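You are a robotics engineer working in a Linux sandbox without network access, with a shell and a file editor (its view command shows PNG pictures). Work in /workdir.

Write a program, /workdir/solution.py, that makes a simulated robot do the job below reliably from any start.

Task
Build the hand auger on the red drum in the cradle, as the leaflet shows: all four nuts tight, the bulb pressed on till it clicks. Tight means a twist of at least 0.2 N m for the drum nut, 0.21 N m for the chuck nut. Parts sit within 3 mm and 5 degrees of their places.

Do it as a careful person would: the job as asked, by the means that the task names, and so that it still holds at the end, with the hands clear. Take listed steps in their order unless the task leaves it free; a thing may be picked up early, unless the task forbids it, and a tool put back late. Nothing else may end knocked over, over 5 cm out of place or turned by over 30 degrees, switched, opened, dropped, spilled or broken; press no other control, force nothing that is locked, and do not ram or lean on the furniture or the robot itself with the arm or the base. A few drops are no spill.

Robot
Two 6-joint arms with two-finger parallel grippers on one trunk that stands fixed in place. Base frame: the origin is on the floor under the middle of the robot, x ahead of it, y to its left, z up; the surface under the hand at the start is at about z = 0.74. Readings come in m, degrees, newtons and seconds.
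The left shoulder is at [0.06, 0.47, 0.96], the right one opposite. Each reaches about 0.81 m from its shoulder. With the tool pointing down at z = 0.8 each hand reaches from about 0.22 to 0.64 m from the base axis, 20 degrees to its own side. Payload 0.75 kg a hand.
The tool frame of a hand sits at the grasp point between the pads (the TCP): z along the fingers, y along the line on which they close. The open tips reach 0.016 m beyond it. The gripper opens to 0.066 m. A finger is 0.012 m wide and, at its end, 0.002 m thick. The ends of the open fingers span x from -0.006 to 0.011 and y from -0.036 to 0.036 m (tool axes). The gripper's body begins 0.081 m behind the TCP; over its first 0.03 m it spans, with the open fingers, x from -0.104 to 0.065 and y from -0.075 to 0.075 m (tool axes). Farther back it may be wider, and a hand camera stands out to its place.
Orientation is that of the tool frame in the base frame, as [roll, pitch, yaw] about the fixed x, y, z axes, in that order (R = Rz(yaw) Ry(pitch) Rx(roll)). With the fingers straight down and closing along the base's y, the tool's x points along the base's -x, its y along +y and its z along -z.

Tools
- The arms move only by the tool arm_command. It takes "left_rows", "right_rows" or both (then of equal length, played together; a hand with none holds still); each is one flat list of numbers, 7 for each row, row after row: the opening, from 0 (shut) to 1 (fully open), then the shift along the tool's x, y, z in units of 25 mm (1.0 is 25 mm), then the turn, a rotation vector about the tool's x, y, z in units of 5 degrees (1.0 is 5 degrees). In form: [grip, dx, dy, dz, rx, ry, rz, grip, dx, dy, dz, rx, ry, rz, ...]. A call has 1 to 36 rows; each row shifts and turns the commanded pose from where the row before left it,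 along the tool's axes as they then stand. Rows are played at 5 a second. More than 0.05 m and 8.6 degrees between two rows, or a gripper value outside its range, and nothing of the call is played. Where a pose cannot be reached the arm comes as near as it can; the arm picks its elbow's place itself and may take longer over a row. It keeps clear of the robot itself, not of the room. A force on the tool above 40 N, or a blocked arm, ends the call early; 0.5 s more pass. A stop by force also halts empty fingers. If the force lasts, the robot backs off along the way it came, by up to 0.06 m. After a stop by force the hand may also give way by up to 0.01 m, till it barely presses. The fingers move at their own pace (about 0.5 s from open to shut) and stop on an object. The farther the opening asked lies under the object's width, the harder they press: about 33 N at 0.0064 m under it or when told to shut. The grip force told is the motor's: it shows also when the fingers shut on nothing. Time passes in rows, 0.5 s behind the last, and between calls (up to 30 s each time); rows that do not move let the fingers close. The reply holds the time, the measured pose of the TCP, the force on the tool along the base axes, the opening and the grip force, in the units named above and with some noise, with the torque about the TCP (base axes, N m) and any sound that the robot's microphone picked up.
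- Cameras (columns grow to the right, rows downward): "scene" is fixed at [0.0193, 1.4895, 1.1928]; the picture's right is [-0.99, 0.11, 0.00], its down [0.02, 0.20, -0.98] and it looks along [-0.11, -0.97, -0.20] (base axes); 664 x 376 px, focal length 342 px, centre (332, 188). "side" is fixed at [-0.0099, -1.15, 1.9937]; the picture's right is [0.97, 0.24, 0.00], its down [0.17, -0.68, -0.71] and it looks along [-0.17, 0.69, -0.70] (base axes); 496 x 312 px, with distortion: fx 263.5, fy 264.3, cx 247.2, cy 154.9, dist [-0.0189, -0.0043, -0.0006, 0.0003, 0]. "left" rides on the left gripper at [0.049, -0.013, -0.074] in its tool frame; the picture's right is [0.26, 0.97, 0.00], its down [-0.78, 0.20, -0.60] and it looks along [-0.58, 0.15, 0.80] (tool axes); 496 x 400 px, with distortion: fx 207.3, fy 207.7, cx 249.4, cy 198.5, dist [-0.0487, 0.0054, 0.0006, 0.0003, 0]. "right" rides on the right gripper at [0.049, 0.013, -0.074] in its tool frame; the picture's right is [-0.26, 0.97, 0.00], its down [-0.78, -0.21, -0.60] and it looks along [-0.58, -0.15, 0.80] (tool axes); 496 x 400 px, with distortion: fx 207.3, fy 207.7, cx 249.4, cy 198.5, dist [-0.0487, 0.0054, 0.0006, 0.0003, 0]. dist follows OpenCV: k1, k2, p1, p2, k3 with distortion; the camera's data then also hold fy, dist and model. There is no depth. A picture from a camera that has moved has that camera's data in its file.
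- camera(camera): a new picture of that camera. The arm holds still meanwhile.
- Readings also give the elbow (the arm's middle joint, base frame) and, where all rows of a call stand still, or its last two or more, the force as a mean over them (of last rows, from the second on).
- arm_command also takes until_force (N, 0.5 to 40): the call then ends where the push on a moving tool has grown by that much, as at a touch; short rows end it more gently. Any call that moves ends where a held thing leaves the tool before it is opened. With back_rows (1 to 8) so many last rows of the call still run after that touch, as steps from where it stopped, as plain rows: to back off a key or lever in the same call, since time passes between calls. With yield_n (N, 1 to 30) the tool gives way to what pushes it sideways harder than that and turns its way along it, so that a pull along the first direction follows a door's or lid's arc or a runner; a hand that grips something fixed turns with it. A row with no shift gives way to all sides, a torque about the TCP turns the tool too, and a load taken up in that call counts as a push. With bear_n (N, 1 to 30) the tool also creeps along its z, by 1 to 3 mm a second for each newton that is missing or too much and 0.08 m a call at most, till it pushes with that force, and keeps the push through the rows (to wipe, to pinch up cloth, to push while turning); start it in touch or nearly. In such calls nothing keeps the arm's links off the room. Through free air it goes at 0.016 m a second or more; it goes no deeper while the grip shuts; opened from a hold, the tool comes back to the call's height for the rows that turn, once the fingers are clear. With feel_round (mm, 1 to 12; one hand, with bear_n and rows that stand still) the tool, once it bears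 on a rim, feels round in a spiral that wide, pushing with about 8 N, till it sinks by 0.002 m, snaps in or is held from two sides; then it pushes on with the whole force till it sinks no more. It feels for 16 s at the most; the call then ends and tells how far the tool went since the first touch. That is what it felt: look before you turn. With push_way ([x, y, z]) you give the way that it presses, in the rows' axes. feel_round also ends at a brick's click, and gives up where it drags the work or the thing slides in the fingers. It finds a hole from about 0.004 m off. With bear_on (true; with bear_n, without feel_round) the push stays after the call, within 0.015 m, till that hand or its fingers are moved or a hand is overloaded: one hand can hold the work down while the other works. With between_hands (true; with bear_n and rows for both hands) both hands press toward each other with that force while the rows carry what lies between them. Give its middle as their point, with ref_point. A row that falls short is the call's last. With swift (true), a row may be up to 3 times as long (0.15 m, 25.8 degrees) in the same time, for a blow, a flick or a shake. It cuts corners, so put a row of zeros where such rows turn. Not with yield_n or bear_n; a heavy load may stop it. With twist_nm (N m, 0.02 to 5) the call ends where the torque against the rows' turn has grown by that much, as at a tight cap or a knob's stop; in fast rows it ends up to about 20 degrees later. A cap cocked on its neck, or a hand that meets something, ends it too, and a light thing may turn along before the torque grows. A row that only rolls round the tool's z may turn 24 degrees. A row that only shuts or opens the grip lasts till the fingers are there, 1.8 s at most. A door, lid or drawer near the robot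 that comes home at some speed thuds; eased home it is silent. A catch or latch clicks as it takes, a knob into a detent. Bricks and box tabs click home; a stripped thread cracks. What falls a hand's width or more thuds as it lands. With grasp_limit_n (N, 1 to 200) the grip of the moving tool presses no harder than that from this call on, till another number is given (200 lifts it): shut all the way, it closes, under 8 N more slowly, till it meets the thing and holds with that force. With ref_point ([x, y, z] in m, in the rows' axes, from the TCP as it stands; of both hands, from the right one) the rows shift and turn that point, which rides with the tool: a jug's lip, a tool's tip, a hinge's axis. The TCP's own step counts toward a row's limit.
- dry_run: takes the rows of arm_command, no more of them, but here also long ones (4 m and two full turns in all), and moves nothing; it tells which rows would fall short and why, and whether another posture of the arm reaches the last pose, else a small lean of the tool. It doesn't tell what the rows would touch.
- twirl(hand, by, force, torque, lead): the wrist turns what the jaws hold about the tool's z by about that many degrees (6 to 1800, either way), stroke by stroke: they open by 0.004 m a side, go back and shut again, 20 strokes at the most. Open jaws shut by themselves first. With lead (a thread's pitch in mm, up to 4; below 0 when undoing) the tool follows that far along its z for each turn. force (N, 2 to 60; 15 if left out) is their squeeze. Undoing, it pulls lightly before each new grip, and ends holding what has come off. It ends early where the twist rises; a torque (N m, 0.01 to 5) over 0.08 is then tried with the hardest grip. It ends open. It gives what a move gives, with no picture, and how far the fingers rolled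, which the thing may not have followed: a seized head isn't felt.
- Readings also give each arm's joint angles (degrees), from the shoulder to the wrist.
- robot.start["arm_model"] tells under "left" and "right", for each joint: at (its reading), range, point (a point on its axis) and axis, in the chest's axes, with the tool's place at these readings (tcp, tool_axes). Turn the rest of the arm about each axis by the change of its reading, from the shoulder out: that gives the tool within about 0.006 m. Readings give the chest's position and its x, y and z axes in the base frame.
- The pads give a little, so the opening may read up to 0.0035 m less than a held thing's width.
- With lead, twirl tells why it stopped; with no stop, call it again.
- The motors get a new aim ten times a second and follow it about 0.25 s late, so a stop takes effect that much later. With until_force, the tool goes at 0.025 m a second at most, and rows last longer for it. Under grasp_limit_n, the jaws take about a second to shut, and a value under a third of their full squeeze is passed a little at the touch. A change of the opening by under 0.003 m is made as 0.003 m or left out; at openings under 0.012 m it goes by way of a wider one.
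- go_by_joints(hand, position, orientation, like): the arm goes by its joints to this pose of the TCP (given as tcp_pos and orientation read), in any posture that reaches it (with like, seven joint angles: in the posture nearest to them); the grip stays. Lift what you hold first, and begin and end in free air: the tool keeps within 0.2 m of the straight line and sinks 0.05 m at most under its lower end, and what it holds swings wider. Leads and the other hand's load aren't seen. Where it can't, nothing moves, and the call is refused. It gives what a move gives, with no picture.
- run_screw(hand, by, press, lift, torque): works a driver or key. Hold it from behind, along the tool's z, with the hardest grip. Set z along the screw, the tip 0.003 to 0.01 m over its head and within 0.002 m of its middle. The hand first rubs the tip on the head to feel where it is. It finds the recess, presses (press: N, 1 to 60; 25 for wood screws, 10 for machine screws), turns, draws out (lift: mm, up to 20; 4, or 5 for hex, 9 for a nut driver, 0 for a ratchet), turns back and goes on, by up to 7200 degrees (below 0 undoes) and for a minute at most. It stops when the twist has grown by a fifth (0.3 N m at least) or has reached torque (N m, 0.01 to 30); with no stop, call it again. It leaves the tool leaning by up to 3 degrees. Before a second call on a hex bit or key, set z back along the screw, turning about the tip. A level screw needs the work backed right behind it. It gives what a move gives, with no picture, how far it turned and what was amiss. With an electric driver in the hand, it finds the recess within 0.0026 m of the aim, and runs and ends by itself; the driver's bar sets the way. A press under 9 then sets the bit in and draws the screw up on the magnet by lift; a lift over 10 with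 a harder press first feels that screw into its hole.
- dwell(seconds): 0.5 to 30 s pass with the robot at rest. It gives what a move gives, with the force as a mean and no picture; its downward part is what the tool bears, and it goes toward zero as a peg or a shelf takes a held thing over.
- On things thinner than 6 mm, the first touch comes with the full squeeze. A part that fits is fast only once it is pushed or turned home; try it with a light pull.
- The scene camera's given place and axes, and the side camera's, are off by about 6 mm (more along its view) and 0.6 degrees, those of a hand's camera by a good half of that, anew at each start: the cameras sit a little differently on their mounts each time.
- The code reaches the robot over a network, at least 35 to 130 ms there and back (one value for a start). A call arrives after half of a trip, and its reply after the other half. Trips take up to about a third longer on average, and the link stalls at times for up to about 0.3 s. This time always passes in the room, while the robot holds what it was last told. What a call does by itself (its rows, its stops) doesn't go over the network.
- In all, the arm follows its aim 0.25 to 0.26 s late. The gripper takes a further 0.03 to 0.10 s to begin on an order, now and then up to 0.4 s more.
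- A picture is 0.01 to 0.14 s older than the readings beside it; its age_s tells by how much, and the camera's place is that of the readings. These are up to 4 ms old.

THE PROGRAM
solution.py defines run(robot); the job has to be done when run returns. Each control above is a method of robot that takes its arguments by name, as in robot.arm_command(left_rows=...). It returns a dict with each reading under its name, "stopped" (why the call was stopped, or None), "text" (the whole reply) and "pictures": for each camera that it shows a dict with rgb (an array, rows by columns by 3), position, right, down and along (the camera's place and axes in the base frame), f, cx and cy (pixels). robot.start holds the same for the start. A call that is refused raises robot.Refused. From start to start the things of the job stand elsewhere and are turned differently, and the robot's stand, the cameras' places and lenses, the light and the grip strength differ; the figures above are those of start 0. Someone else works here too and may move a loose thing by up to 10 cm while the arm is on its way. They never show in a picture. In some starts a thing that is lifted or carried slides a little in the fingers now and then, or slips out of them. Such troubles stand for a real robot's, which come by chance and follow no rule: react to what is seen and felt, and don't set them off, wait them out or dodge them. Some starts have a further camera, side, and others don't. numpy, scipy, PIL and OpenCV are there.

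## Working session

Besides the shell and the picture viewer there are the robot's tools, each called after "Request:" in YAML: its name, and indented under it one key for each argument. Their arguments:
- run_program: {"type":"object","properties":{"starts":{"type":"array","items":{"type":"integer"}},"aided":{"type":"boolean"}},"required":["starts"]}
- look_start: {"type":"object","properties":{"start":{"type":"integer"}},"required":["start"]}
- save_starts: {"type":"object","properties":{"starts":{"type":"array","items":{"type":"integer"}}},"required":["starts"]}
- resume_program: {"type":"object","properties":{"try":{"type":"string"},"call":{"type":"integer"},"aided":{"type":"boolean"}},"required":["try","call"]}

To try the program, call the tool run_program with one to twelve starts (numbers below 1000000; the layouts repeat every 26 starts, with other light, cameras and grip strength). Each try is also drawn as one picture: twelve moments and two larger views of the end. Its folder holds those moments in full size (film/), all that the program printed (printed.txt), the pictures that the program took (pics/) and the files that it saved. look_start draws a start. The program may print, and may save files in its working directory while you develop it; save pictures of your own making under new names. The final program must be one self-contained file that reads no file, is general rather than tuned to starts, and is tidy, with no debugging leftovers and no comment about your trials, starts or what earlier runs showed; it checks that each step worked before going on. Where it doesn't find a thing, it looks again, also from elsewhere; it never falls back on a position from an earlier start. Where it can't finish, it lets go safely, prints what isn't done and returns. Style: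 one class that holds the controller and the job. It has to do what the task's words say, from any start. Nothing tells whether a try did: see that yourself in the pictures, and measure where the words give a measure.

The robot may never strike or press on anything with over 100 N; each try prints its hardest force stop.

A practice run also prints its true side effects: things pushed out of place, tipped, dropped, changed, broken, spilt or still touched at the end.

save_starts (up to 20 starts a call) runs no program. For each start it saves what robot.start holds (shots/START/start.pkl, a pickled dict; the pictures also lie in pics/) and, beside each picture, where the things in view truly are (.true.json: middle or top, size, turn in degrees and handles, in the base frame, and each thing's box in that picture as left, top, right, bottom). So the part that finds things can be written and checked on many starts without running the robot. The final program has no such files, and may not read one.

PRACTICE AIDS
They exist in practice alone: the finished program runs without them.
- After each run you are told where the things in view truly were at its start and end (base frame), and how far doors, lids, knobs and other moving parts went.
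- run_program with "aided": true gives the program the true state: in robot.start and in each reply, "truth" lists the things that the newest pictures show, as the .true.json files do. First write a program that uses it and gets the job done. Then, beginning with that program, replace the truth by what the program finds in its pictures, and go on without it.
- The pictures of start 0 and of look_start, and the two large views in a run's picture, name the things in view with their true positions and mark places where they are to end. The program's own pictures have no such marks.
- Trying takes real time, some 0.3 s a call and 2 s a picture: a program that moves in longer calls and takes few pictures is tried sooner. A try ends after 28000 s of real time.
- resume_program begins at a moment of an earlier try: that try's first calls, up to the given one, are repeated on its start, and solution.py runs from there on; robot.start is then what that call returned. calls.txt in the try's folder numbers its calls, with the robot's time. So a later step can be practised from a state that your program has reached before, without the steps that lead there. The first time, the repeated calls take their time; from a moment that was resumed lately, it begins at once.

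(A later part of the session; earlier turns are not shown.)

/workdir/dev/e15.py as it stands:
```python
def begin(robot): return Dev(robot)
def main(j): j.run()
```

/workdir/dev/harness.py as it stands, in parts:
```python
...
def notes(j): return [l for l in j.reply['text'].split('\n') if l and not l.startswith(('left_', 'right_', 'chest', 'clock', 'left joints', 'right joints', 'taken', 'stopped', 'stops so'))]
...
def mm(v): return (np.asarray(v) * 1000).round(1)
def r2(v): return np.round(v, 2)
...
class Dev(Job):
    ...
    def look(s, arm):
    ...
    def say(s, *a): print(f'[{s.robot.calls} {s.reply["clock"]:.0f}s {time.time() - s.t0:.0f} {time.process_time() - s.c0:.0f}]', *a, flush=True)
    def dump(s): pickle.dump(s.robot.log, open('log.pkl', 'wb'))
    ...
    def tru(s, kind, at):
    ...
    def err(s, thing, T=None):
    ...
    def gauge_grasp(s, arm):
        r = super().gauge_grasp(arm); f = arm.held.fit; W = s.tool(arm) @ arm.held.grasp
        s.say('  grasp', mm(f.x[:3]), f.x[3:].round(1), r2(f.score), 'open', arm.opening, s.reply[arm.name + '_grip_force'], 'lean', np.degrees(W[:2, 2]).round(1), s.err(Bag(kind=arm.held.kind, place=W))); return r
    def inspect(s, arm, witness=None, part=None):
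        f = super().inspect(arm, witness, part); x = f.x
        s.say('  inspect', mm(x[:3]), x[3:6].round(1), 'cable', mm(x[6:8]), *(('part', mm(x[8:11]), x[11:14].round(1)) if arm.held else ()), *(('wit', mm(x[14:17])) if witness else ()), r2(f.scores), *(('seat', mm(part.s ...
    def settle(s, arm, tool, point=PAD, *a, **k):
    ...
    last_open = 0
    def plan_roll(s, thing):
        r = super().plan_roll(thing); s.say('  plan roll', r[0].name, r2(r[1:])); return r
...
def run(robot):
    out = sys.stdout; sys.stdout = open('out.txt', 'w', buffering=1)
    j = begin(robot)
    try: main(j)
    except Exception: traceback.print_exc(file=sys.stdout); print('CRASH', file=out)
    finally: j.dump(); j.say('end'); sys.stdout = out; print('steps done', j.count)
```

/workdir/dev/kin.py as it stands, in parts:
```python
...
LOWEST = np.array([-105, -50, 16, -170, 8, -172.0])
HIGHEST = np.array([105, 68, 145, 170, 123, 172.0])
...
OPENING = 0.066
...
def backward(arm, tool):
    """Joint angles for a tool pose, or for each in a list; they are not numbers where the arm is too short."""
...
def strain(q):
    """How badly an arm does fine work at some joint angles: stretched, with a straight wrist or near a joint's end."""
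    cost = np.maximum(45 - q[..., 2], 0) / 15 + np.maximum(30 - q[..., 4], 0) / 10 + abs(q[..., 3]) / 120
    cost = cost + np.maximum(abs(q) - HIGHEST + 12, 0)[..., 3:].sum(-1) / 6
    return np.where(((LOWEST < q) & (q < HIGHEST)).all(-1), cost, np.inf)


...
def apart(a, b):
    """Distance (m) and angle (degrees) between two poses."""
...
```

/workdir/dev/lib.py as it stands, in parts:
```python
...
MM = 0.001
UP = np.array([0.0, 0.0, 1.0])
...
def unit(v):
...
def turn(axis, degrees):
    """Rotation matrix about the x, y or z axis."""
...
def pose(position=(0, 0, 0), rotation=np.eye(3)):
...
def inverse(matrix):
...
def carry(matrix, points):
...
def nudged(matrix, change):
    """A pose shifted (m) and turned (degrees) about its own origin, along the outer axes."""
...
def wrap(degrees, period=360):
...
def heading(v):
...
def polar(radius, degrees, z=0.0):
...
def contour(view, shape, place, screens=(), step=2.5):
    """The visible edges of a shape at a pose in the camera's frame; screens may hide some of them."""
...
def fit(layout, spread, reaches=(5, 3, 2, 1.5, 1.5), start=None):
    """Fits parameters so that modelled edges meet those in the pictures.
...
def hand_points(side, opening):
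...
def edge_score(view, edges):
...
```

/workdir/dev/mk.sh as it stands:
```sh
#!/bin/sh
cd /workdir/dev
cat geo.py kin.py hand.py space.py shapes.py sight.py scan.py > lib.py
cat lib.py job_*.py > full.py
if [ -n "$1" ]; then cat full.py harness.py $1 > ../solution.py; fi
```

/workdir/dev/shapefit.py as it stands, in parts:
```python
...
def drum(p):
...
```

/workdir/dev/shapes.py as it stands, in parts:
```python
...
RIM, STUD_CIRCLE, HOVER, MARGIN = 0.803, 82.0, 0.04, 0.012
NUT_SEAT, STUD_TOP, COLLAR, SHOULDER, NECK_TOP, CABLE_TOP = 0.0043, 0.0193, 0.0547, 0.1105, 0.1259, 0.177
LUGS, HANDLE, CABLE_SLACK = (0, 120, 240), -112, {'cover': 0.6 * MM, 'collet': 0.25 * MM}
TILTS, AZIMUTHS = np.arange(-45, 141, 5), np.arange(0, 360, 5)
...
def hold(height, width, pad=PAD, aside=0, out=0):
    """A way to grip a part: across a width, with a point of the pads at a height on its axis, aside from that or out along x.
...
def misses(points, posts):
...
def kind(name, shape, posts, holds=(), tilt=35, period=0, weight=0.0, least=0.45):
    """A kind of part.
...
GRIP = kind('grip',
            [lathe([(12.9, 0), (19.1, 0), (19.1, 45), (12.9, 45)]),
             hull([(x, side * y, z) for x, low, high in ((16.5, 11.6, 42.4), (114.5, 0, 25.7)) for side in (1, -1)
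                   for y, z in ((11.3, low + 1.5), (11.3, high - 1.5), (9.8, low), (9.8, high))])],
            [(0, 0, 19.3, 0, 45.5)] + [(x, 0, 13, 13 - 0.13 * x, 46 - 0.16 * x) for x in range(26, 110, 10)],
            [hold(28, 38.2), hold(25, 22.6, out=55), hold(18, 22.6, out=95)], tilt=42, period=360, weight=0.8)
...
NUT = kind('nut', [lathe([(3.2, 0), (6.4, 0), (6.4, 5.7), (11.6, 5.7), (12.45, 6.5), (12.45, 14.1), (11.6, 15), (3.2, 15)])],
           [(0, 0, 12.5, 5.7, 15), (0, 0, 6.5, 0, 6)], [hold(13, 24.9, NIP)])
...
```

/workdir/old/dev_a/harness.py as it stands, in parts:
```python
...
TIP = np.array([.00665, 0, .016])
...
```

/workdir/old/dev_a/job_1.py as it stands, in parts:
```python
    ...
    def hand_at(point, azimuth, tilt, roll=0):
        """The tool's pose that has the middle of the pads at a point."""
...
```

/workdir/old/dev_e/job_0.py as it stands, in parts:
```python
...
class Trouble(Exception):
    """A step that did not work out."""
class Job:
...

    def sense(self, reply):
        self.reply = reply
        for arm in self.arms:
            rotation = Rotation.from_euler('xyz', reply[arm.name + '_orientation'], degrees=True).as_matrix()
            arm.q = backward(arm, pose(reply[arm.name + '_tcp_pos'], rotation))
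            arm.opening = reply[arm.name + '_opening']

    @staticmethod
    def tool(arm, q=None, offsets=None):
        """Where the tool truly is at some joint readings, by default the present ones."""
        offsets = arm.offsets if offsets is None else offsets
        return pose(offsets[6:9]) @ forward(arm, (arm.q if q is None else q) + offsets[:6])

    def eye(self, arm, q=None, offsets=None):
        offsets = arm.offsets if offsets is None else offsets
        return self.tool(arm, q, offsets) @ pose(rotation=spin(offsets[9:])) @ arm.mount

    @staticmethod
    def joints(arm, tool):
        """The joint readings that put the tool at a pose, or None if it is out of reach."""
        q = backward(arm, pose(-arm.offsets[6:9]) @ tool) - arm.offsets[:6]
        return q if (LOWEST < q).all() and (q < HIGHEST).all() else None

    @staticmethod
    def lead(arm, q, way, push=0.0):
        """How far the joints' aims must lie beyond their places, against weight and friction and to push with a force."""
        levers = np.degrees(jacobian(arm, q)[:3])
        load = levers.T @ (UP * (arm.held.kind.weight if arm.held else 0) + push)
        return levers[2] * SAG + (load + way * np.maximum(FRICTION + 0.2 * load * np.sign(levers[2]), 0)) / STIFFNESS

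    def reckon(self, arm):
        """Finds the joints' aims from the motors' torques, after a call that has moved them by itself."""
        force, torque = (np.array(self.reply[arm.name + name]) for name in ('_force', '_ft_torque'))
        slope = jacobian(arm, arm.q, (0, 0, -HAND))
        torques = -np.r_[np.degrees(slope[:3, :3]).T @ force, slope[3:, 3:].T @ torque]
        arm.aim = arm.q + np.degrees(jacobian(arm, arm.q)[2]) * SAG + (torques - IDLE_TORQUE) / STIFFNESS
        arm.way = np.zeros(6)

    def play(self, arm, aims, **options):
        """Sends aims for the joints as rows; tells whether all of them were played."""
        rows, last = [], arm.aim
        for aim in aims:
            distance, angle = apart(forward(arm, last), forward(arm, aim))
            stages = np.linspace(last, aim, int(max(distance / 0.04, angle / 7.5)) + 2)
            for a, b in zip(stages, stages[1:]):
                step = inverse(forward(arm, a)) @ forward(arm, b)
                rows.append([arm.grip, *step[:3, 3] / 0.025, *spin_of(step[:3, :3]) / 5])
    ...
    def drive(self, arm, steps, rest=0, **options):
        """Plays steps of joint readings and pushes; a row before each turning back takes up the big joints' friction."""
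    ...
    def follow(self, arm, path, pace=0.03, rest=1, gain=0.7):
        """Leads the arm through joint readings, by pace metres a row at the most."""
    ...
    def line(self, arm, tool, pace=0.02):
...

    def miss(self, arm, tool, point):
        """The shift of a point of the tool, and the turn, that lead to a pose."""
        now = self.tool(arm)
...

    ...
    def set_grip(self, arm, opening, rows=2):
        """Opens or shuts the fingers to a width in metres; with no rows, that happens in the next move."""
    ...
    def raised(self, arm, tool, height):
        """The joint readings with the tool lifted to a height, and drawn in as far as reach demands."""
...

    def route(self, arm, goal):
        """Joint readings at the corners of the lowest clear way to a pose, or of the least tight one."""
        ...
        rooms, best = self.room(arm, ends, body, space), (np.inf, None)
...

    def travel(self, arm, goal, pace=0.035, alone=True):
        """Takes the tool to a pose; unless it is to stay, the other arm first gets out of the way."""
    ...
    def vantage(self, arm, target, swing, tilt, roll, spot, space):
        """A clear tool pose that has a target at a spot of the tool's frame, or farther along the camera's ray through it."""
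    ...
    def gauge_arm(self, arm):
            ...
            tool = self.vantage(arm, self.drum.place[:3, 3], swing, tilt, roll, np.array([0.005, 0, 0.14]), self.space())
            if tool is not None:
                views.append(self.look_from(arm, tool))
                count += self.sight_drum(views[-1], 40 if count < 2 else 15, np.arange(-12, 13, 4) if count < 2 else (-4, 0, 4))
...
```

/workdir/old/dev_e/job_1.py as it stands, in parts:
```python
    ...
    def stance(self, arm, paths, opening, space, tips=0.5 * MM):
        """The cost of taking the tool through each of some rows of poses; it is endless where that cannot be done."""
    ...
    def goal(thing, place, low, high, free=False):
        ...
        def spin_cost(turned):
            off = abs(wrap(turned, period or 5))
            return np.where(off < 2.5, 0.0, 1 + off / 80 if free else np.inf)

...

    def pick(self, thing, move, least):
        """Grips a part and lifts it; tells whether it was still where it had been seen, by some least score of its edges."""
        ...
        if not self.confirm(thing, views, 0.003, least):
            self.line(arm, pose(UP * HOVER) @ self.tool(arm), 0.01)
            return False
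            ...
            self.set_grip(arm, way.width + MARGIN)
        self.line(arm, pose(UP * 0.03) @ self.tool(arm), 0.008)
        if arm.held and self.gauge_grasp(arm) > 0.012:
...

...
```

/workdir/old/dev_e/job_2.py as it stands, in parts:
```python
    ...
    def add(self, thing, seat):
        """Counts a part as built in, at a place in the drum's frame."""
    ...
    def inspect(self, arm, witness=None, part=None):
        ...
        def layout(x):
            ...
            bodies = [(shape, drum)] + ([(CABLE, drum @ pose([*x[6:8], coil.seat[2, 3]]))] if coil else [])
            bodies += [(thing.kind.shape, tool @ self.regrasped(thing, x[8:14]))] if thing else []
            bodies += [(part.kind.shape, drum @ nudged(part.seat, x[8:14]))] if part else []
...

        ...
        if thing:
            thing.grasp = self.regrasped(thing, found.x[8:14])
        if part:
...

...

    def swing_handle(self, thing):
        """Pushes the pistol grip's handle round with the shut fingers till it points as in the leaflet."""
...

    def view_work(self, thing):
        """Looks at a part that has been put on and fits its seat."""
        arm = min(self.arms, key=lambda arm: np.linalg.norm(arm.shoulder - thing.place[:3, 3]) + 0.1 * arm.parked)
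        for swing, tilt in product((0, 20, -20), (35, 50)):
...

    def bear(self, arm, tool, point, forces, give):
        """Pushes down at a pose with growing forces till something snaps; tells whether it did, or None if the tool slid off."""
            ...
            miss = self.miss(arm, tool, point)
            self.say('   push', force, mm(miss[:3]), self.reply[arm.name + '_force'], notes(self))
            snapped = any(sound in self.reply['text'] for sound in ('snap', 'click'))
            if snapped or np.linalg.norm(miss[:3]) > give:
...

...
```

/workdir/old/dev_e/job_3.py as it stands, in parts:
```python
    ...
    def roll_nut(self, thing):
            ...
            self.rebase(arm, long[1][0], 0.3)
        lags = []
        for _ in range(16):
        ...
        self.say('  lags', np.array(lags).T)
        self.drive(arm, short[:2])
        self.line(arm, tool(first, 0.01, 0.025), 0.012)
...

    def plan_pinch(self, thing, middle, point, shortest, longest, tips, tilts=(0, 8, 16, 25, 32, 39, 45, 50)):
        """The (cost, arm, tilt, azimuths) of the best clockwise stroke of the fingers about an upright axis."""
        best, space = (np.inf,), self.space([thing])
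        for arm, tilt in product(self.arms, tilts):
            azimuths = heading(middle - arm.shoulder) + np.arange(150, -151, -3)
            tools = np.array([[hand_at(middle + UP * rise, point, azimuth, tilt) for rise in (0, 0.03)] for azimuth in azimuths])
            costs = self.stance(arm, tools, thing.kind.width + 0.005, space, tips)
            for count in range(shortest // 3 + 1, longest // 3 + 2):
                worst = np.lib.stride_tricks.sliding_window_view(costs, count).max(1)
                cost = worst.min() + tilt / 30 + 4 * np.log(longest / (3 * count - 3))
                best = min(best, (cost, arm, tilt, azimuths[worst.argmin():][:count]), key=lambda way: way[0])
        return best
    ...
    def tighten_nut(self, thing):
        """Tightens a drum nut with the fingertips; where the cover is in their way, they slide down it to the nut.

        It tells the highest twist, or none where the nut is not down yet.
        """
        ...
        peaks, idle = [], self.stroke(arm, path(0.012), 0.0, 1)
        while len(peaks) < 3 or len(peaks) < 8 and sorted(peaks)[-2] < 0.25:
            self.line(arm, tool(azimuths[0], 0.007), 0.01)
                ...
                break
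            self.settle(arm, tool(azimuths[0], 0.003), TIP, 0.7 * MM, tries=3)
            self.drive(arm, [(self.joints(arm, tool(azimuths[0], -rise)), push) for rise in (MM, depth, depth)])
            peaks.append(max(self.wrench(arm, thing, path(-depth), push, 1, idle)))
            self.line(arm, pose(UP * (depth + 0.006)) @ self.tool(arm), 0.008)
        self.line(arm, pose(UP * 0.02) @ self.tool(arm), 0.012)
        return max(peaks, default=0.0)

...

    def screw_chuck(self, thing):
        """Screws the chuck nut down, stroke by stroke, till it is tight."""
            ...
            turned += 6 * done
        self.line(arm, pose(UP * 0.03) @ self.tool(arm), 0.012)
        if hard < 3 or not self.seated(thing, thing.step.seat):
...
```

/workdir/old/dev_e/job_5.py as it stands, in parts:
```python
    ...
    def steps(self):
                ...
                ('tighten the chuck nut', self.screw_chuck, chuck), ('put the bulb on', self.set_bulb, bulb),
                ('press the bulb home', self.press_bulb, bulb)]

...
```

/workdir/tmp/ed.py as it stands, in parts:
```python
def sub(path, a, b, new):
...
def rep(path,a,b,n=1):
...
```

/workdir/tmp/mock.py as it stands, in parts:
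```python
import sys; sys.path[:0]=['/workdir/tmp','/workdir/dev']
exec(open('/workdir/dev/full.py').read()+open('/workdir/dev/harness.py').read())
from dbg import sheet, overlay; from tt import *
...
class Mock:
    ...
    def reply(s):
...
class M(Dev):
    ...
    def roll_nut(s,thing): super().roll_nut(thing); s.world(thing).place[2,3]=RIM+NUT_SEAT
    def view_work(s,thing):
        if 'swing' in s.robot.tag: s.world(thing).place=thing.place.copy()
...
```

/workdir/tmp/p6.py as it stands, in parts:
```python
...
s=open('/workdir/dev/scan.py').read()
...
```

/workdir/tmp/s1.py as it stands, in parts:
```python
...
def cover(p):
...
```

```bash
cd /workdir; cat tmp/ed.py; grep -n "joints(\|raised(" dev/job_*.py | cut -c1-170; grep -n "TROUBLE" -B6 tmp/mock7/out.txt | cut -c1-170 | head -30
```

```text
def sub(path, a, b, new):
    path='/workdir/dev/'+path; s=open(path).read(); i=s.index(a); k=s.index(b,i+1) if b else len(s)
    open(path,'w').write(s[:i]+new+s[k:])
def rep(path,a,b,n=1):
    path='/workdir/dev/'+path; s=open(path).read(); assert a in s,(path,a); open(path,'w').write(s.replace(a,b) if n==0 else s.replace(a,b,n))
dev/job_0.py:47:    def joints(arm, tool):
dev/job_0.py:127:        path = [self.joints(arm, between(start, end, (k + 1) / count)) for k in range(count)]
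dev/job_0.py:203:    def raised(self, arm, tool, height):
dev/job_0.py:207:            q = self.joints(arm, pose(UP * max(height - tool[2, 3], 0) + back * inward) @ tool)
dev/job_0.py:210:        return self.joints(arm, tool)
dev/job_0.py:217:            corners = [self.raised(arm, end, height) for end in ends if end[2, 3] < height]
dev/job_0.py:218:            corners = [arm.q] + [q for q in corners if q is not None] + [self.joints(arm, goal)]
dev/job_0.py:234:        if self.joints(arm, goal) is None:
dev/job_0.py:279:            q = self.joints(arm, tool)
dev/job_1.py:178:        self.follow(arm, [self.raised(arm, self.tool(arm), self.tool(arm)[2, 3] + rise) for rise in (0.01, 0.02, 0.035)], 0.012)
dev/job_2.py:184:            self.follow(arm, [self.joints(arm, tool) for tool in path[1:]], 0.008)
dev/job_2.py:202:        q, snapped = self.joints(arm, tool), False
dev/job_3.py:41:            return [(self.joints(arm, tool(along, gap)), force) for along, gap, force in steps]
dev/job_3.py:120:            return [self.joints(arm, tool(azimuth, rise)) for azimuth in azimuths[1:]]
dev/job_3.py:132:            self.drive(arm, [(self.joints(arm, tool(azimuths[0], -rise)), push) for rise in (MM, depth, depth)])
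dev/job_3.py:158:        path, rows, idle = [self.joints(arm, hand_at(middle, PAD, azimuth, tilt)) for azimuth in azimuths], 3, None
dev/job_5.py:31:                self.follow(arm, [self.raised(arm, self.tool(arm), self.tool(arm)[2, 3] + rise) for rise in (0.015, 0.03)], 0.012)
110-[350 787s 146 159]   inspect [ 0.1 -0.   0. ] [0.  0.  0.1] cable [0. 0.] [0.97 0.   0.88] seat 4.5 None
111-[358 796s 146 159]   wrench [0.3 0.3 0.3 0.3] idle [-0.07 -0.07] 0.0239
112-[361 800s 147 160]   inspect [ 0.  -0.   0.1] [-0.   0.   0.1] cable [0. 0.] [0.97 0.   0.89] seat 4.6 None
113-[369 809s 147 160]   wrench [0.3 0.3 0.3 0.3] idle [-0.07 -0.07] 0.0239
114-[372 812s 147 161]   inspect [ 0.  -0.   0.1] [-0.  0.  0.] cable [0. 0.] [0.97 0.   0.88] seat 4.5 None
115-[380 822s 147 161]   wrench [0.3 0.3 0.3 0.3] idle [-0.07 -0.07] 0.0239
116:[381 823s 147 161] TROUBLE a straight way is out of reach ['fasten_nut', 'tighten_nut', 'line', 'straight']
--
120-[391 841s 149 163]   inspect [ 0.1 -0.   0. ] [-0.   0.   0.1] cable [0. 0.] [0.97 0.   0.88] seat 4.5 None
121-[399 850s 149 163]   wrench [0.3 0.3 0.3 0.3] idle [-0.07 -0.07] 0.0239
122-[402 854s 150 164]   inspect [ 0.  -0.   0.1] [0.  0.  0.1] cable [0. 0.] [0.97 0.   0.88] seat 4.6 None
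123-[410 863s 150 164]   wrench [0.3 0.3 0.3 0.3] idle [-0.07 -0.07] 0.0239
124-[413 866s 151 165]   inspect [ 0.  -0.   0.1] [-0.  0.  0.] cable [0. 0.] [0.97 0.   0.88] seat 4.6 None
125-[421 876s 151 165]   wrench [0.3 0.3 0.3 0.3] idle [-0.07 -0.07] 0.0239
126:[422 877s 151 165] TROUBLE a straight way is out of reach ['fasten_nut', 'tighten_nut', 'line', 'straight']
--
130-[432 895s 152 167]   inspect [ 0. -0.  0.] [-0.   0.   0.1] cable [0. 0.] [0.97 0.   0.88] seat 4.5 None
131-[440 904s 152 167]   wrench [0.3 0.3 0.3 0.3] idle [-0.07 -0.07] 0.0239
132-[443 907s 153 168]   inspect [ 0.  -0.   0.1] [0.  0.  0.1] cable [0. 0.] [0.97 0.   0.88] seat 4.5 None
133-[451 917s 153 168]   wrench [0.3 0.3 0.3 0.3] idle [-0.07 -0.07] 0.0239
134-[454 920s 154 169]   inspect [ 0.1 -0.   0. ] [-0.  0.  0.] cable [0. 0.] [0.97 0.   0.88] seat 4.6 None
135-[462 929s 154 169]   wrench [0.3 0.3 0.3 0.3] idle [-0.07 -0.07] 0.0239
136:[463 931s 154 169] TROUBLE a straight way is out of reach ['fasten_nut', 'tighten_nut', 'line', 'straight']
```

```bash
cd /workdir; sed -n 1,310p dev/geo.py
```

```text
from itertools import product
from types import SimpleNamespace as Bag

import cv2
import numpy as np
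from scipy.ndimage import distance_transform_edt, map_coordinates
from scipy.optimize import least_squares
from scipy.spatial import ConvexHull
from scipy.spatial.transform import Rotation

MM = 0.001
UP = np.array([0.0, 0.0, 1.0])


# ---------------------------------------------------------------- frames

def unit(v):
    return v / np.maximum(np.linalg.norm(v, axis=-1, keepdims=True), 1e-12)


def turn(axis, degrees):
    """Rotation matrix about the x, y or z axis."""
    c, s = np.cos(np.radians(degrees)), np.sin(np.radians(degrees))
    if axis == 'x':
        return np.array([[1, 0, 0], [0, c, -s], [0, s, c]])
    if axis == 'y':
        return np.array([[c, 0, s], [0, 1, 0], [-s, 0, c]])
    return np.array([[c, -s, 0], [s, c, 0], [0, 0, 1]])


def spin(vector):
    """Rotation matrix of a rotation vector in degrees."""
    return cv2.Rodrigues(np.radians(np.asarray(vector, float)))[0]


def spin_of(rotation):
    return np.degrees(Rotation.from_matrix(rotation).as_rotvec())


def pose(position=(0, 0, 0), rotation=np.eye(3)):
    matrix = np.zeros(rotation.shape[:-2] + (4, 4))
    matrix[..., :3, :3], matrix[..., :3, 3], matrix[..., 3, 3] = rotation, position, 1
    return matrix


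def inverse(matrix):
    return pose(-matrix[:3, :3].T @ matrix[:3, 3], matrix[:3, :3].T)


def carry(matrix, points):
    return np.asarray(points) @ matrix[:3, :3].T + matrix[:3, 3]


def nudged(matrix, change):
    """A pose shifted (m) and turned (degrees) about its own origin, along the outer axes."""
    return pose(matrix[:3, 3] + change[:3], spin(change[3:6]) @ matrix[:3, :3])


def wrap(degrees, period=360):
    return (degrees + period / 2) % period - period / 2


def heading(v):
    return np.degrees(np.arctan2(v[1], v[0]))


def polar(radius, degrees, z=0.0):
    return np.array([radius * np.cos(np.radians(degrees)), radius * np.sin(np.radians(degrees)), z])


# ---------------------------------------------------------------- solids

def lathe(outline, at=(0, 0, 0)):
    """A solid of revolution about z from a closed (radius, height) outline in mm."""
    return Bag(outline=np.array(outline, float) * MM, at=np.array(at, float) * MM)


def hull(corners):
    """A convex solid from its corners in mm."""
    points = np.array(corners, float) * MM
    convex = ConvexHull(points)
    edges = []
    for face, (simplex, neighbours) in enumerate(zip(convex.simplices, convex.neighbors)):
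        for k, other in enumerate(neighbours):
            if other > face and convex.equations[face, :3] @ convex.equations[other, :3] < 0.995:
                edges.append((*points[np.delete(simplex, k)], convex.equations[face, :3], convex.equations[other, :3]))
    return Bag(outline=None, planes=np.unique(convex.equations.round(7), axis=0), edges=np.array(edges), points=points)


def wire(*lines):
    """Bare straight edges between corners in mm, which hide nothing."""
    return Bag(outline=None, planes=None, lines=np.array(lines, float) * MM)


def placed(shape, place):
    """The solids of an upright shape, moved to a place."""
    return [hull(carry(place, solid.points) / MM) if solid.outline is None else Bag(outline=solid.outline, at=carry(place, solid.at))
            for solid in shape]


def cast(shape, origin, rays):
    """Distance along each unit ray to the first surface of a shape (a list of solids)."""
    nearest = np.full(len(rays), np.inf)
    with np.errstate(all='ignore'):
        for solid in shape:
            if solid.outline is None and solid.planes is None:
                continue
            if solid.outline is None:
                slope = rays @ solid.planes[:, :3].T
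                t = -(solid.planes[:, :3] @ origin + solid.planes[:, 3]) / slope
                enter, leave = np.where(slope < 0, t, 0).max(1), np.where(slope >= 0, t, np.inf).min(1)
                nearest = np.minimum(nearest, np.where((enter < leave) & (enter > 0), enter, np.inf))
                continue
            o = origin - solid.at
            a, b, c = (rays[:, :2] ** 2).sum(1), rays[:, :2] @ o[:2], o[:2] @ o[:2]
            for (r0, z0), (r1, z1) in zip(solid.outline, np.roll(solid.outline, -1, 0)):
                if z0 == z1:
                    t = (z0 - o[2]) / rays[:, 2]
                    square = a * t * t + 2 * b * t + c
                    hits = [(t, (square - r0 * r0) * (square - r1 * r1) <= 0)]
                elif r0 or r1:
                    k = (r1 - r0) / (z1 - z0)
                    u, v = k * rays[:, 2], r0 + k * (o[2] - z0)
                    root = np.sqrt((b - u * v) ** 2 - (a - u * u) * (c - v * v))
                    both = [(u * v - b + s * root) / (a - u * u) for s in (-1, 1)]
                    hits = [(t, (o[2] + t * rays[:, 2] - z0) * (o[2] + t * rays[:, 2] - z1) <= 0) for t in both]
                else:
                    continue
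                for t, valid in hits:
                    nearest = np.where(valid & (t > 0) & (t < nearest), t, nearest)
    return nearest


def edge_points(shape, eye, spacing):
    """Points and tangents on the creases and limbs of a shape as it is seen from the eye; a soft crease has a short tangent."""
    points, tangents = [], []

    def line(a, b):
        count = int(np.linalg.norm(np.cross(b - a, unit(a - eye))) / spacing + 0.5)
        if count:
            points.append(a + np.outer((np.arange(count) + 0.5) / count, b - a))
            tangents.append(np.tile(unit(b - a), (count, 1)))

    for solid in shape:
        if solid.outline is None and solid.planes is None:
            for a, b in solid.lines:
                line(a, b)
            continue
        if solid.outline is None:
            for a, b, one, two in solid.edges:
                facing = one @ (eye - a), two @ (eye - a)
                if max(facing) > 0 and (min(facing) < 0 or one @ two < 0.6):
                    line(a, b)
            continue
        o = eye - solid.at
        sides = unit(np.roll(solid.outline, -1, 0) - solid.outline)
        for (r0, z0), (r1, z1), bend in zip(solid.outline, np.roll(solid.outline, -1, 0), (sides * np.roll(sides, 1, 0)).sum(1)):
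            if r0:
                angles = np.linspace(0, 2 * np.pi, max(10, int(2 * np.pi * r0 / spacing)), endpoint=False)
                ring = np.c_[np.cos(angles), np.sin(angles), 0 * angles]
                points.append(solid.at + r0 * ring + z0 * UP)
                tangents.append(np.cross(UP, ring) * (1 if bend < 0.85 else 0.1))
            if z1 > z0 and (r0 or r1):
                cosine = (r0 + (r1 - r0) / (z1 - z0) * (o[2] - z0)) / max(np.hypot(o[0], o[1]), 1e-9)
                for side in (-1, 1) if abs(cosine) < 1 else ():
                    angle = heading(o) + side * np.degrees(np.arccos(cosine))
                    line(solid.at + polar(r0, angle, z0), solid.at + polar(r1, angle, z1))
    return np.vstack(points), np.vstack(tangents)


# ---------------------------------------------------------------- pictures

def make_view(picture):
    """A picture with its lens and its camera's pose as read."""
    rotation = Rotation.from_matrix(np.array([picture['right'], picture['down'], picture['along']]).T).as_matrix()
    return Bag(rgb=np.asarray(picture['rgb']).astype(np.float32), pose=pose(picture['position'], rotation),
               focal=np.array([picture['f'], picture.get('fy', picture['f'])]),
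               centre=np.array([picture['cx'], picture['cy']]), dist=np.array(picture.get('dist', np.zeros(5)), float))


def distort(view, xy):
    k1, k2, p1, p2, k3 = view.dist
    x, y = xy[..., 0], xy[..., 1]
    r = np.minimum(x * x + y * y, 4)
    scale = 1 + r * (k1 + r * (k2 + r * k3))
    return np.stack([x * scale + 2 * p1 * x * y + p2 * (r + 2 * x * x), y * scale + 2 * p2 * x * y + p1 * (r + 2 * y * y)], -1)


def project(view, points):
    """Pixels of points that are given in the camera's frame."""
    return distort(view, points[..., :2] / np.maximum(points[..., 2:], 1e-4)) * view.focal + view.centre - 0.5


def rays_of(view, pixels):
    wanted = (np.asarray(pixels, float) + 0.5 - view.centre) / view.focal
    xy = wanted
    for _ in range(6):
        xy = xy + wanted - distort(view, xy)
    return unit(np.concatenate([xy, np.ones_like(xy[..., :1])], -1))


def sample(image, pixels):
    flat = np.asarray(pixels, np.float32).reshape(len(pixels), -1, 2)
    values = cv2.remap(image, flat, None, cv2.INTER_LINEAR, borderMode=cv2.BORDER_REPLICATE)
    return values.reshape(pixels.shape[:-1] + image.shape[2:])


def depth_of(things, rays):
    """Distance to the nearest of some (shape, pose in the camera's frame) along each ray."""
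    depth = np.full(len(rays), np.inf)
    for shape, place in things:
        depth = np.minimum(depth, cast(shape, inverse(place)[:3, 3], rays @ place[:3, :3]))
    return depth


def contour(view, shape, place, screens=(), step=2.5):
    """The visible edges of a shape at a pose in the camera's frame; screens may hide some of them."""
    eye = inverse(place)[:3, 3]
    local, tangents = edge_points(shape, eye, step * np.linalg.norm(eye) / view.focal[0])
    points = carry(place, local)
    pixels = project(view, points)
    along = project(view, carry(place, local + 1e-4 * tangents)) - pixels
    normals = unit(along[:, ::-1] * [1, -1])
    reach = np.linalg.norm(points, axis=1)
    keep = (points[:, 2] > 0.01) & (pixels > 4).all(1) & (pixels < np.array(view.rgb.shape[1::-1]) - 5).all(1)
    local, pixels, normals, reach = local[keep], pixels[keep], normals[keep], reach[keep]
    sharp = np.linalg.norm(tangents[keep], axis=1) > 0.5
    offsets = np.array([-0.1, 0.1, -1.5, 1.5])
    rays = rays_of(view, pixels + offsets[:, None, None] * normals).reshape(-1, 3)
    own = depth_of([(shape, place)], rays).reshape(4, -1) - reach
    other = depth_of(screens, rays).reshape(4, -1) - reach
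    slack = 0.004 * reach + 0.3 * MM
    keep = (own[:2].max(0) > -slack) & (other.min(0) > -3 * MM)
    side = np.isinf(own[1]).astype(int) - np.isinf(own[0])
    inner = (side == 0) & np.isfinite(own).any(0)
    keep &= ~inner | np.isfinite(own).all(0) & sharp
    normals = normals * np.where(side < 0, -1, 1)[:, None]
    return Bag(local=local[keep], pixels=pixels[keep], normals=normals[keep], outer=~inner[keep])


def edge_strength(view, pixels, normals, reach):
    """Colour slope across each edge point, every half pixel within reach of it."""
    steps = np.arange(-reach - 1, reach + 1.01, 0.5)
    line = pixels[:, None] + steps[:, None] * normals[:, None]
    aside = normals[:, None, ::-1] * [1, -1]
    colours = sum(sample(view.rgb, line + k * aside) for k in (-0.9, 0, 0.9)) / 3
    slope = (colours[:, 4:] + colours[:, 3:-1] - colours[:, 1:-3] - colours[:, :-4]) / 3
    return steps[2:-2], np.linalg.norm(slope, axis=2)


def match_edges(view, edges, reach):
    """For each edge point the offset to the picture's likeliest edge, and how much to trust it."""
    steps, strength = edge_strength(view, edges.pixels, edges.normals, np.ceil(reach) + 1)
    left, middle, right = strength[:, :-2], strength[:, 1:-1], strength[:, 2:]
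    score = ((middle >= left) & (middle > right)) * middle / (middle + 25) * np.exp(-(steps[1:-1] / reach) ** 2)
    rows, best = np.arange(len(score)), score.argmax(1)
    a, b, c = left[rows, best], middle[rows, best], right[rows, best]
    offset = steps[1:-1][best] + 0.25 * (a - c) / np.minimum(a - 2 * b + c, -1e-6)
    trust = (score[rows, best] > 0) * np.clip((b - 4) / 12, 0, 1)
    return np.where(trust > 0, offset, 0), trust


def fit(layout, spread, reaches=(5, 3, 2, 1.5, 1.5), start=None):
    """Fits parameters so that modelled edges meet those in the pictures.

    layout(x) lists (view, shape, pose in the camera's frame, screens); spread is each parameter's prior deviation from zero.
    """
    spread = np.array(spread, float)
    x = np.zeros(len(spread)) if start is None else np.array(start, float)
    result = Bag(x=x, score=0.0, scores=[0.0] * len(layout(x)), covariance=np.diag(spread ** 2))
    for reach in reaches:
        items = layout(x)
        varied = [layout(x + 0.01 * spread * e) for e in np.eye(len(x))]
        slopes, offsets, weights, scores = [], [], [], []
        for k, (view, shape, place, screens) in enumerate(items):
            edges = contour(view, shape, place, screens)
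            if len(edges.local) < 3:
                scores.append(0.0)
                continue
            offset, trust = match_edges(view, edges, reach)
            moved = np.array([project(view, carry(other[k][2], edges.local)) for other in varied])
            slopes.append(((moved - edges.pixels) * edges.normals).sum(2).T / 0.01)
            offsets.append(offset)
            weights.append(trust * np.where(edges.outer, 1.0, 0.4))
            scores.append(np.average(trust * (abs(offset) < 1), weights=np.where(edges.outer, 1.0, 0.2)))
        if not slopes:
            return result
        slope, offset, weight = np.vstack(slopes), np.concatenate(offsets), np.concatenate(weights)
        step = np.zeros(len(x))
        for scale in np.array([1, 0.6, 0.4, 0.3, 0.3]) * reach:
            w = weight / (1 + ((offset - slope @ step) / scale) ** 2) ** 2
            normal = slope.T @ (slope * w[:, None]) + np.eye(len(x))
            step = np.linalg.solve(normal, slope.T @ (w * offset) - x / spread)
        x = x + step * spread
        result = Bag(x=x, score=float(np.mean(scores)), scores=scores, covariance=np.linalg.inv(normal) * np.outer(spread, spread))
    return result


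def best_shift(view, edges, reach):
    """The shift in the picture, within reach, that lays the edge points best on edges."""
    smooth = cv2.GaussianBlur(view.rgb, (0, 0), 1.0)
    dx, dy = (cv2.copyMakeBorder(cv2.Sobel(smooth, -1, k, 1 - k, scale=1 / 8), *[reach + 1] * 4, cv2.BORDER_CONSTANT) for k in (1, 0))
    total = np.zeros((2 * reach + 1,) * 2)
    for (u, v), (nx, ny), outer in zip(edges.pixels.round().astype(int) + 1, edges.normals, edges.outer):
        window = slice(v, v + 2 * reach + 1), slice(u, u + 2 * reach + 1)
        across = np.linalg.norm(dx[window] * nx + dy[window] * ny, axis=2)
        along = np.linalg.norm(dx[window] * ny - dy[window] * nx, axis=2)
        total += (1.0 if outer else 0.4) * np.maximum(across - along, 0) / (across + 8)
    v, u = np.unravel_index(total.argmax(), total.shape)
    return np.array([u, v]) - reach, total.max() / max(np.where(edges.outer, 1.0, 0.4).sum(), 1)
```

```bash
cd /workdir/tmp; cat > p1.py <<'E'
from ed import *
sub('job_0.py','''    @staticmethod
    def joints(arm, tool):''','''    @staticmethod
    def lead(''','''    @staticmethod
    def joints(arm, tool, slack=0.005):
        """The joint readings that put the tool at a pose, drawn in by up to some slack where reach demands that; else None."""
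        inward = unit((arm.shoulder - tool[:3, 3]) * [1, 1, 0])
        for back in slack * np.linspace(0, 1, 15) ** 2:
            q = backward(arm, pose(back * inward - arm.offsets[6:9]) @ tool) - arm.offsets[:6]
            if (LOWEST < q).all() and (q < HIGHEST).all():
                return q
        return None

''')
rep('job_0.py','''    def miss(self, arm, tool, point):''','''    def lift(self, arm, rise, pace=0.012):
        """Takes the tool straight up, drawn in as far as reach demands."""
        path = [self.joints(arm, pose(UP * z) @ self.tool(arm), 0.05) for z in np.linspace(0, rise, 2 + int(rise / pace))[1:]]
        self.follow(arm, [q for q in path if q is not None], 1.1 * pace)

    def miss(self, arm, tool, point):''')
sub('job_0.py','    def raised(self','    def route(','')
rep('job_0.py','''corners = [self.raised(arm, end, height) for end in ends if end[2, 3] < height]''','''corners = [self.joints(arm, pose(UP * (height - end[2, 3])) @ end, 0.2) for end in ends if end[2, 3] < height]''')
rep('job_1.py','''        self.follow(arm, [self.raised(arm, self.tool(arm), self.tool(arm)[2, 3] + rise) for rise in (0.01, 0.02, 0.035)], 0.012)''','''        self.lift(arm, 0.035)''')
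rep('job_5.py','''self.follow(arm, [self.raised(arm, self.tool(arm), self.tool(arm)[2, 3] + rise) for rise in (0.015, 0.03)], 0.012)''','''self.lift(arm, 0.03)''')
rep('job_1.py','''self.line(arm, pose(UP * HOVER) @ self.tool(arm), 0.01)''','''self.lift(arm, HOVER)''')
rep('job_1.py','''self.line(arm, pose(UP * 0.03) @ self.tool(arm), 0.008)''','''self.lift(arm, 0.03, 0.008)''')
rep('job_3.py','''self.line(arm, pose(UP * (depth + 0.006)) @ self.tool(arm), 0.008)''','''self.lift(arm, depth + 0.008, 0.008)''')
rep('job_3.py','''self.line(arm, pose(UP * 0.02) @ self.tool(arm), 0.012)''','''self.lift(arm, 0.02)''')
rep('job_3.py','''self.line(arm, pose(UP * 0.03) @ self.tool(arm), 0.012)''','''self.lift(arm, 0.03)''')
rep('kin.py','''cost = np.maximum(45 - q[..., 2], 0) / 15 + np.maximum(30 - q[..., 4], 0) / 10 + abs(q[..., 3]) / 120''','''cost = np.maximum(45 - q[..., 2], 0) / 15 + np.maximum(27 - q[..., 2], 0) / 4
    cost = cost + np.maximum(30 - q[..., 4], 0) / 10 + abs(q[..., 3]) / 120''')
# grasp
sub('job_1.py','''    @staticmethod
    def regrasped(''','    def pick(','''    @staticmethod
    def regrasped(thing, change):
        """The motion, in the tool's frame, of a held part that shifts and turns between the pads."""
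        pivot = pose(thing.hold.pad)
        return nudged(pivot, change) @ inverse(pivot)

    def gauge_grasp(self, arm):
        """Fits how the held part sits in the fingers, also where it has slid, swung or spun in them; tells how far it has."""
        view, thing = self.look(arm), arm.held
        shape, eye, down = thing.kind.shape, inverse(view.mount), -self.tool(arm)[2, :3] * [1, 0, 1]

        def fitted(grasp):
            found = fit(lambda x: [(view, shape, eye @ self.regrasped(thing, x) @ grasp, view.screens)],
                        [1.5 * MM, 0.5 * MM, 1.5 * MM, 0.7, 1.5, 0.7], (5, 4, 3, 2, 1.5, 1.5))
            return Bag(score=found.score, grasp=self.regrasped(thing, found.x) @ grasp)

        def bettered(best, guesses, gain):
            guesses.sort(key=lambda grasp: -edge_score(view, contour(view, shape, eye @ grasp, view.screens, 4)))
            other = max(map(fitted, guesses[:3]), key=lambda found: found.score)
            return other if other.score > best.score + gain else best

        best = fitted(thing.grasp)
        if best.score < 0.75:
            best = bettered(best, [self.regrasped(thing, np.r_[down * slide, 0, swing, 0]) @ thing.grasp
                                   for slide in np.arange(0, 0.03, 0.002) for swing in range(-20, 21, 4)], 0.06)
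        if thing.kind.period:
            best = bettered(best, [best.grasp @ pose(rotation=turn('z', yaw)) for yaw in np.arange(-15, 16, 1.5)], 0.02)
        pad, angle = carry(inverse(thing.grasp), thing.hold.pad), apart(thing.grasp, best.grasp)[1]
        thing.grasp, thing.fit = best.grasp, best
        return np.linalg.norm(carry(best.grasp, pad) - thing.hold.pad) + angle * MM

''')
rep('job_2.py','tool @ self.regrasped(thing, x[8:14]))','tool @ self.regrasped(thing, x[8:14]) @ thing.grasp)')
rep('job_2.py','thing.grasp = self.regrasped(thing, found.x[8:14])','thing.grasp = self.regrasped(thing, found.x[8:14]) @ thing.grasp')
rep('harness.py','''s.say('  grasp', mm(f.x[:3]), f.x[3:].round(1), r2(f.score),''','''s.say('  grasp', mm(r), r2(f.score),''')
rep('harness.py','''s.err(Bag(kind=arm.held.kind, place=W))); return r''','''s.err(Bag(kind=arm.held.kind, place=W)), *(('yaw', round(heading(W[:3, 0])), (s.tru(arm.held.kind, W[:3, 3]) or [0, 0])[1]) if arm.held.kind.period else ())); return r''')
# view_work
sub('job_2.py','''        arm = min(self.arms, key=lambda arm: np.linalg.norm(arm.shoulder - thing.place[:3, 3]) + 0.1 * arm.parked)''','''            if tool is not None:
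                self.set_grip(arm, OPENING, 0)''','''        arms = sorted(self.arms, key=lambda arm: np.linalg.norm(arm.shoulder - thing.place[:3, 3]) + 0.1 * arm.parked)
        space = self.space()
        for swings, arm, tilt in product(((0, 20, -20), (45, -45, 70, -70)), arms, (35, 50, 20)):
            tools = (self.vantage(arm, thing.place[:3, 3], swing, tilt, 0, np.array([-0.02, 0, 0.1]), space) for swing in swings)
            tool = next((tool for tool in tools if tool is not None), None)
''')
# swing
sub('job_2.py','    def swing_handle(','    def view_work(','''    def plan_swing(self, thing):
        """The arm, the poses of its shut fingers and the angle for the next push on the pistol grip's handle."""
        now, space, best = heading(thing.seat[:3, 0]), self.space([thing]), (np.inf,)
        ahead = wrap(HANDLE - now)
        for whole, most in product((ahead, ahead - np.copysign(360, ahead)), (100, 40)):
            sweep = np.clip(whole, -most, most)
            angles = now + np.sign(sweep) * np.linspace(-18.5, abs(sweep) - 11.5, 3 + int(abs(sweep) / 5))
            for arm, swing, tilt in product(self.arms, (-60, -30, 0, 30, 60), (10, 25, 40, 55)):
                azimuth = heading(self.drum.place[:3, 3] - arm.shoulder) + swing
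                path = np.array([hand_at(carry(self.drum.place, polar(0.085, angle, thing.seat[2, 3] + 0.024)), TIP, azimuth, tilt)
                                 for angle in angles])
                cost = self.stance(arm, path[None], 0, space)[0] + abs(whole - sweep) / 30 + abs(whole) / 50 + tilt / 50
                if cost < best[0] and misses(carry(inverse(thing.place) @ path[0], hand_points(arm.side, 0)), GRIP.posts):
                    best = cost, arm, path, sweep
        if best[0] == np.inf:
            raise Trouble('the handle of the pistol grip is out of reach')
        return best[1:]

    def swing_handle(self, thing):
        """Pushes the pistol grip's handle round with the shut fingers till it points as in the leaflet."""
        for attempt in range(10):
            self.view_work(thing)
            if abs(wrap(HANDLE - heading(thing.seat[:3, 0]))) < 2 + 0.2 * attempt:
                return
            arm, path, sweep = self.plan_swing(thing)
            self.set_grip(arm, 0, 0)
            self.travel(arm, pose(UP * 0.025) @ path[0])
            self.line(arm, path[0], 0.01)
            self.settle(arm, path[0], TIP, MM, tries=2)
            self.follow(arm, [self.joints(arm, tool) for tool in path[1:]], 0.008)
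            self.line(arm, pose(UP * 0.025 + 0.004 * unit((path[-2] - path[-1])[:3, 3])) @ self.tool(arm), 0.012)
            self.add(thing, thing.seat @ pose(rotation=turn('z', sweep)))
        raise Trouble('the pistol grip does not point as in the leaflet')

''')
rep('job_1.py','1 + off / 80 if free','1 + off / 35 if free')
rep('job_5.py','''                ('press the bulb home', self.press_bulb, bulb)]''','''                ('press the bulb home', self.press_bulb, bulb), ('check how the pistol grip points', self.swing_handle, grip)]''')
rep('shapes.py','(0, 120, 240), -112,','(0, 120, 240), -111,')
# nuts
sub('job_3.py','''        lags = []''','''        self.drive(arm, short[:2])''','''        for _ in range(5):
            if not self.drive(arm, 4 * short):
                break
''')
rep('job_3.py','''            costs = self.stance(arm, tools, thing.kind.width + 0.005, space, tips)
''','''            costs = self.stance(arm, tools, thing.kind.width + 0.005, space, tips)
            if thing.kind is NUT:
                wedging = abs(wrap(azimuths - heading(middle - self.drum.place[:3, 3]) - 90)) < 45
                costs += wedging * tilt / 6
''')
rep('job_3.py','''        """The (cost, arm, tilt, azimuths) of the best clockwise stroke of the fingers about an upright axis."""''','''        """The (cost, arm, tilt, azimuths) of the best clockwise stroke of the fingers about an upright axis.

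        It shuns strokes that would wedge a leaning finger in between a drum nut and the cover.
        """''')
sub('job_3.py','''        while len(peaks) < 3 or''','''            self.settle(arm, tool(azimuths[0], 0.003)''','''        while len(peaks) < 3 + (tilt > 20) or len(peaks) < 7 and sorted(peaks)[-3] < 0.25:
            self.line(arm, tool(azimuths[0], 0.007), 0.01)
            top = carry(self.inspect(arm, part=thing).site, [*thing.seat[:2, 3], STUD_TOP])
            self.add(thing, pose([*thing.seat[:2, 3], NUT_SEAT]))
            if len(peaks) == 3 and max(peaks) < 0.15:
                break
''')
sub('job_3.py','''        return max(peaks, default=0.0)''','''    def screw_chuck''','''        return sorted(peaks)[-2] > 0.2

    def fasten_nut(self, thing):
        for _ in range(3):
            if self.tighten_nut(thing):
                return
            self.roll_nut(thing)
        raise Trouble('a drum nut does not get tight')

''')
rep('job_3.py','''        It tells the highest twist, or none where the nut is not down yet.''','''        It tells whether the nut has borne the twist that is asked for.''')
rep('job_2.py','''            self.say('   push', force, mm(miss[:3]), self.reply[arm.name + '_force'], notes(self))
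''','')
rep('harness.py','''    def plan_roll(s, thing):''','''    def bear(s, arm, tool, point, forces, give):
        r = super().bear(arm, tool, point, forces, give); s.say('  bear', r, mm(s.miss(arm, tool, point)[:3])); return r
    def plan_swing(s, thing):
        r = super().plan_swing(thing); s.say('  plan swing', r[0].name, 'from', r2(heading(thing.seat[:3, 0])), 'by', r2(r[2])); return r
    def plan_roll(s, thing):''')
rep('harness.py','''*(('seat', mm(part.seat[2, 3]), s.tru(''','''*(('seat', mm(part.seat[2, 3]), *([r2(heading(part.seat[:3, 0]))] if part.kind is GRIP else []), s.tru(''')
rep('harness.py','''finally: j.dump(); j.say('end');''','''finally: j.dump(); j.say('end', 'MB', __import__('resource').getrusage(0).ru_maxrss // 1024);''')
E
python3 p1.py; cd ..; grep -n "raised" dev/job_*.py dev/harness.py tmp/mock.py; dev/mk.sh e15.py; (timeout 550 python3 tmp/mock.py 3 > tmp/m3.txt 2>&1 &) ; timeout 550 python3 tmp/mock.py 7; cat tmp/m3.txt
```

```text
dev/job_4.py:38:                raised = self.boards[tuple(np.searchsorted(GRID[k][:-1], place[k, 3]) for k in (0, 1))]
dev/job_4.py:39:                best = max(best, weigh(kind, pose(UP * (BOARD - TABLE) * raised) @ place, views), key=lambda found: found.rating)
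7 steps 20 clock 1573 ['[794 1567s 222 223] recover  [None, None]\n']
3 steps 20 clock 1434 ['[703 1427s 200 198] recover  [None, None]\n']
```

```bash
cd /workdir; cp -r dev old/dev_f; (for i in $(seq 1 400); do free -m | awk '/Mem/{print $3}' ; sleep 10; done > tmp/mem.txt 2>&1 &)
```

```text
(no output)
```

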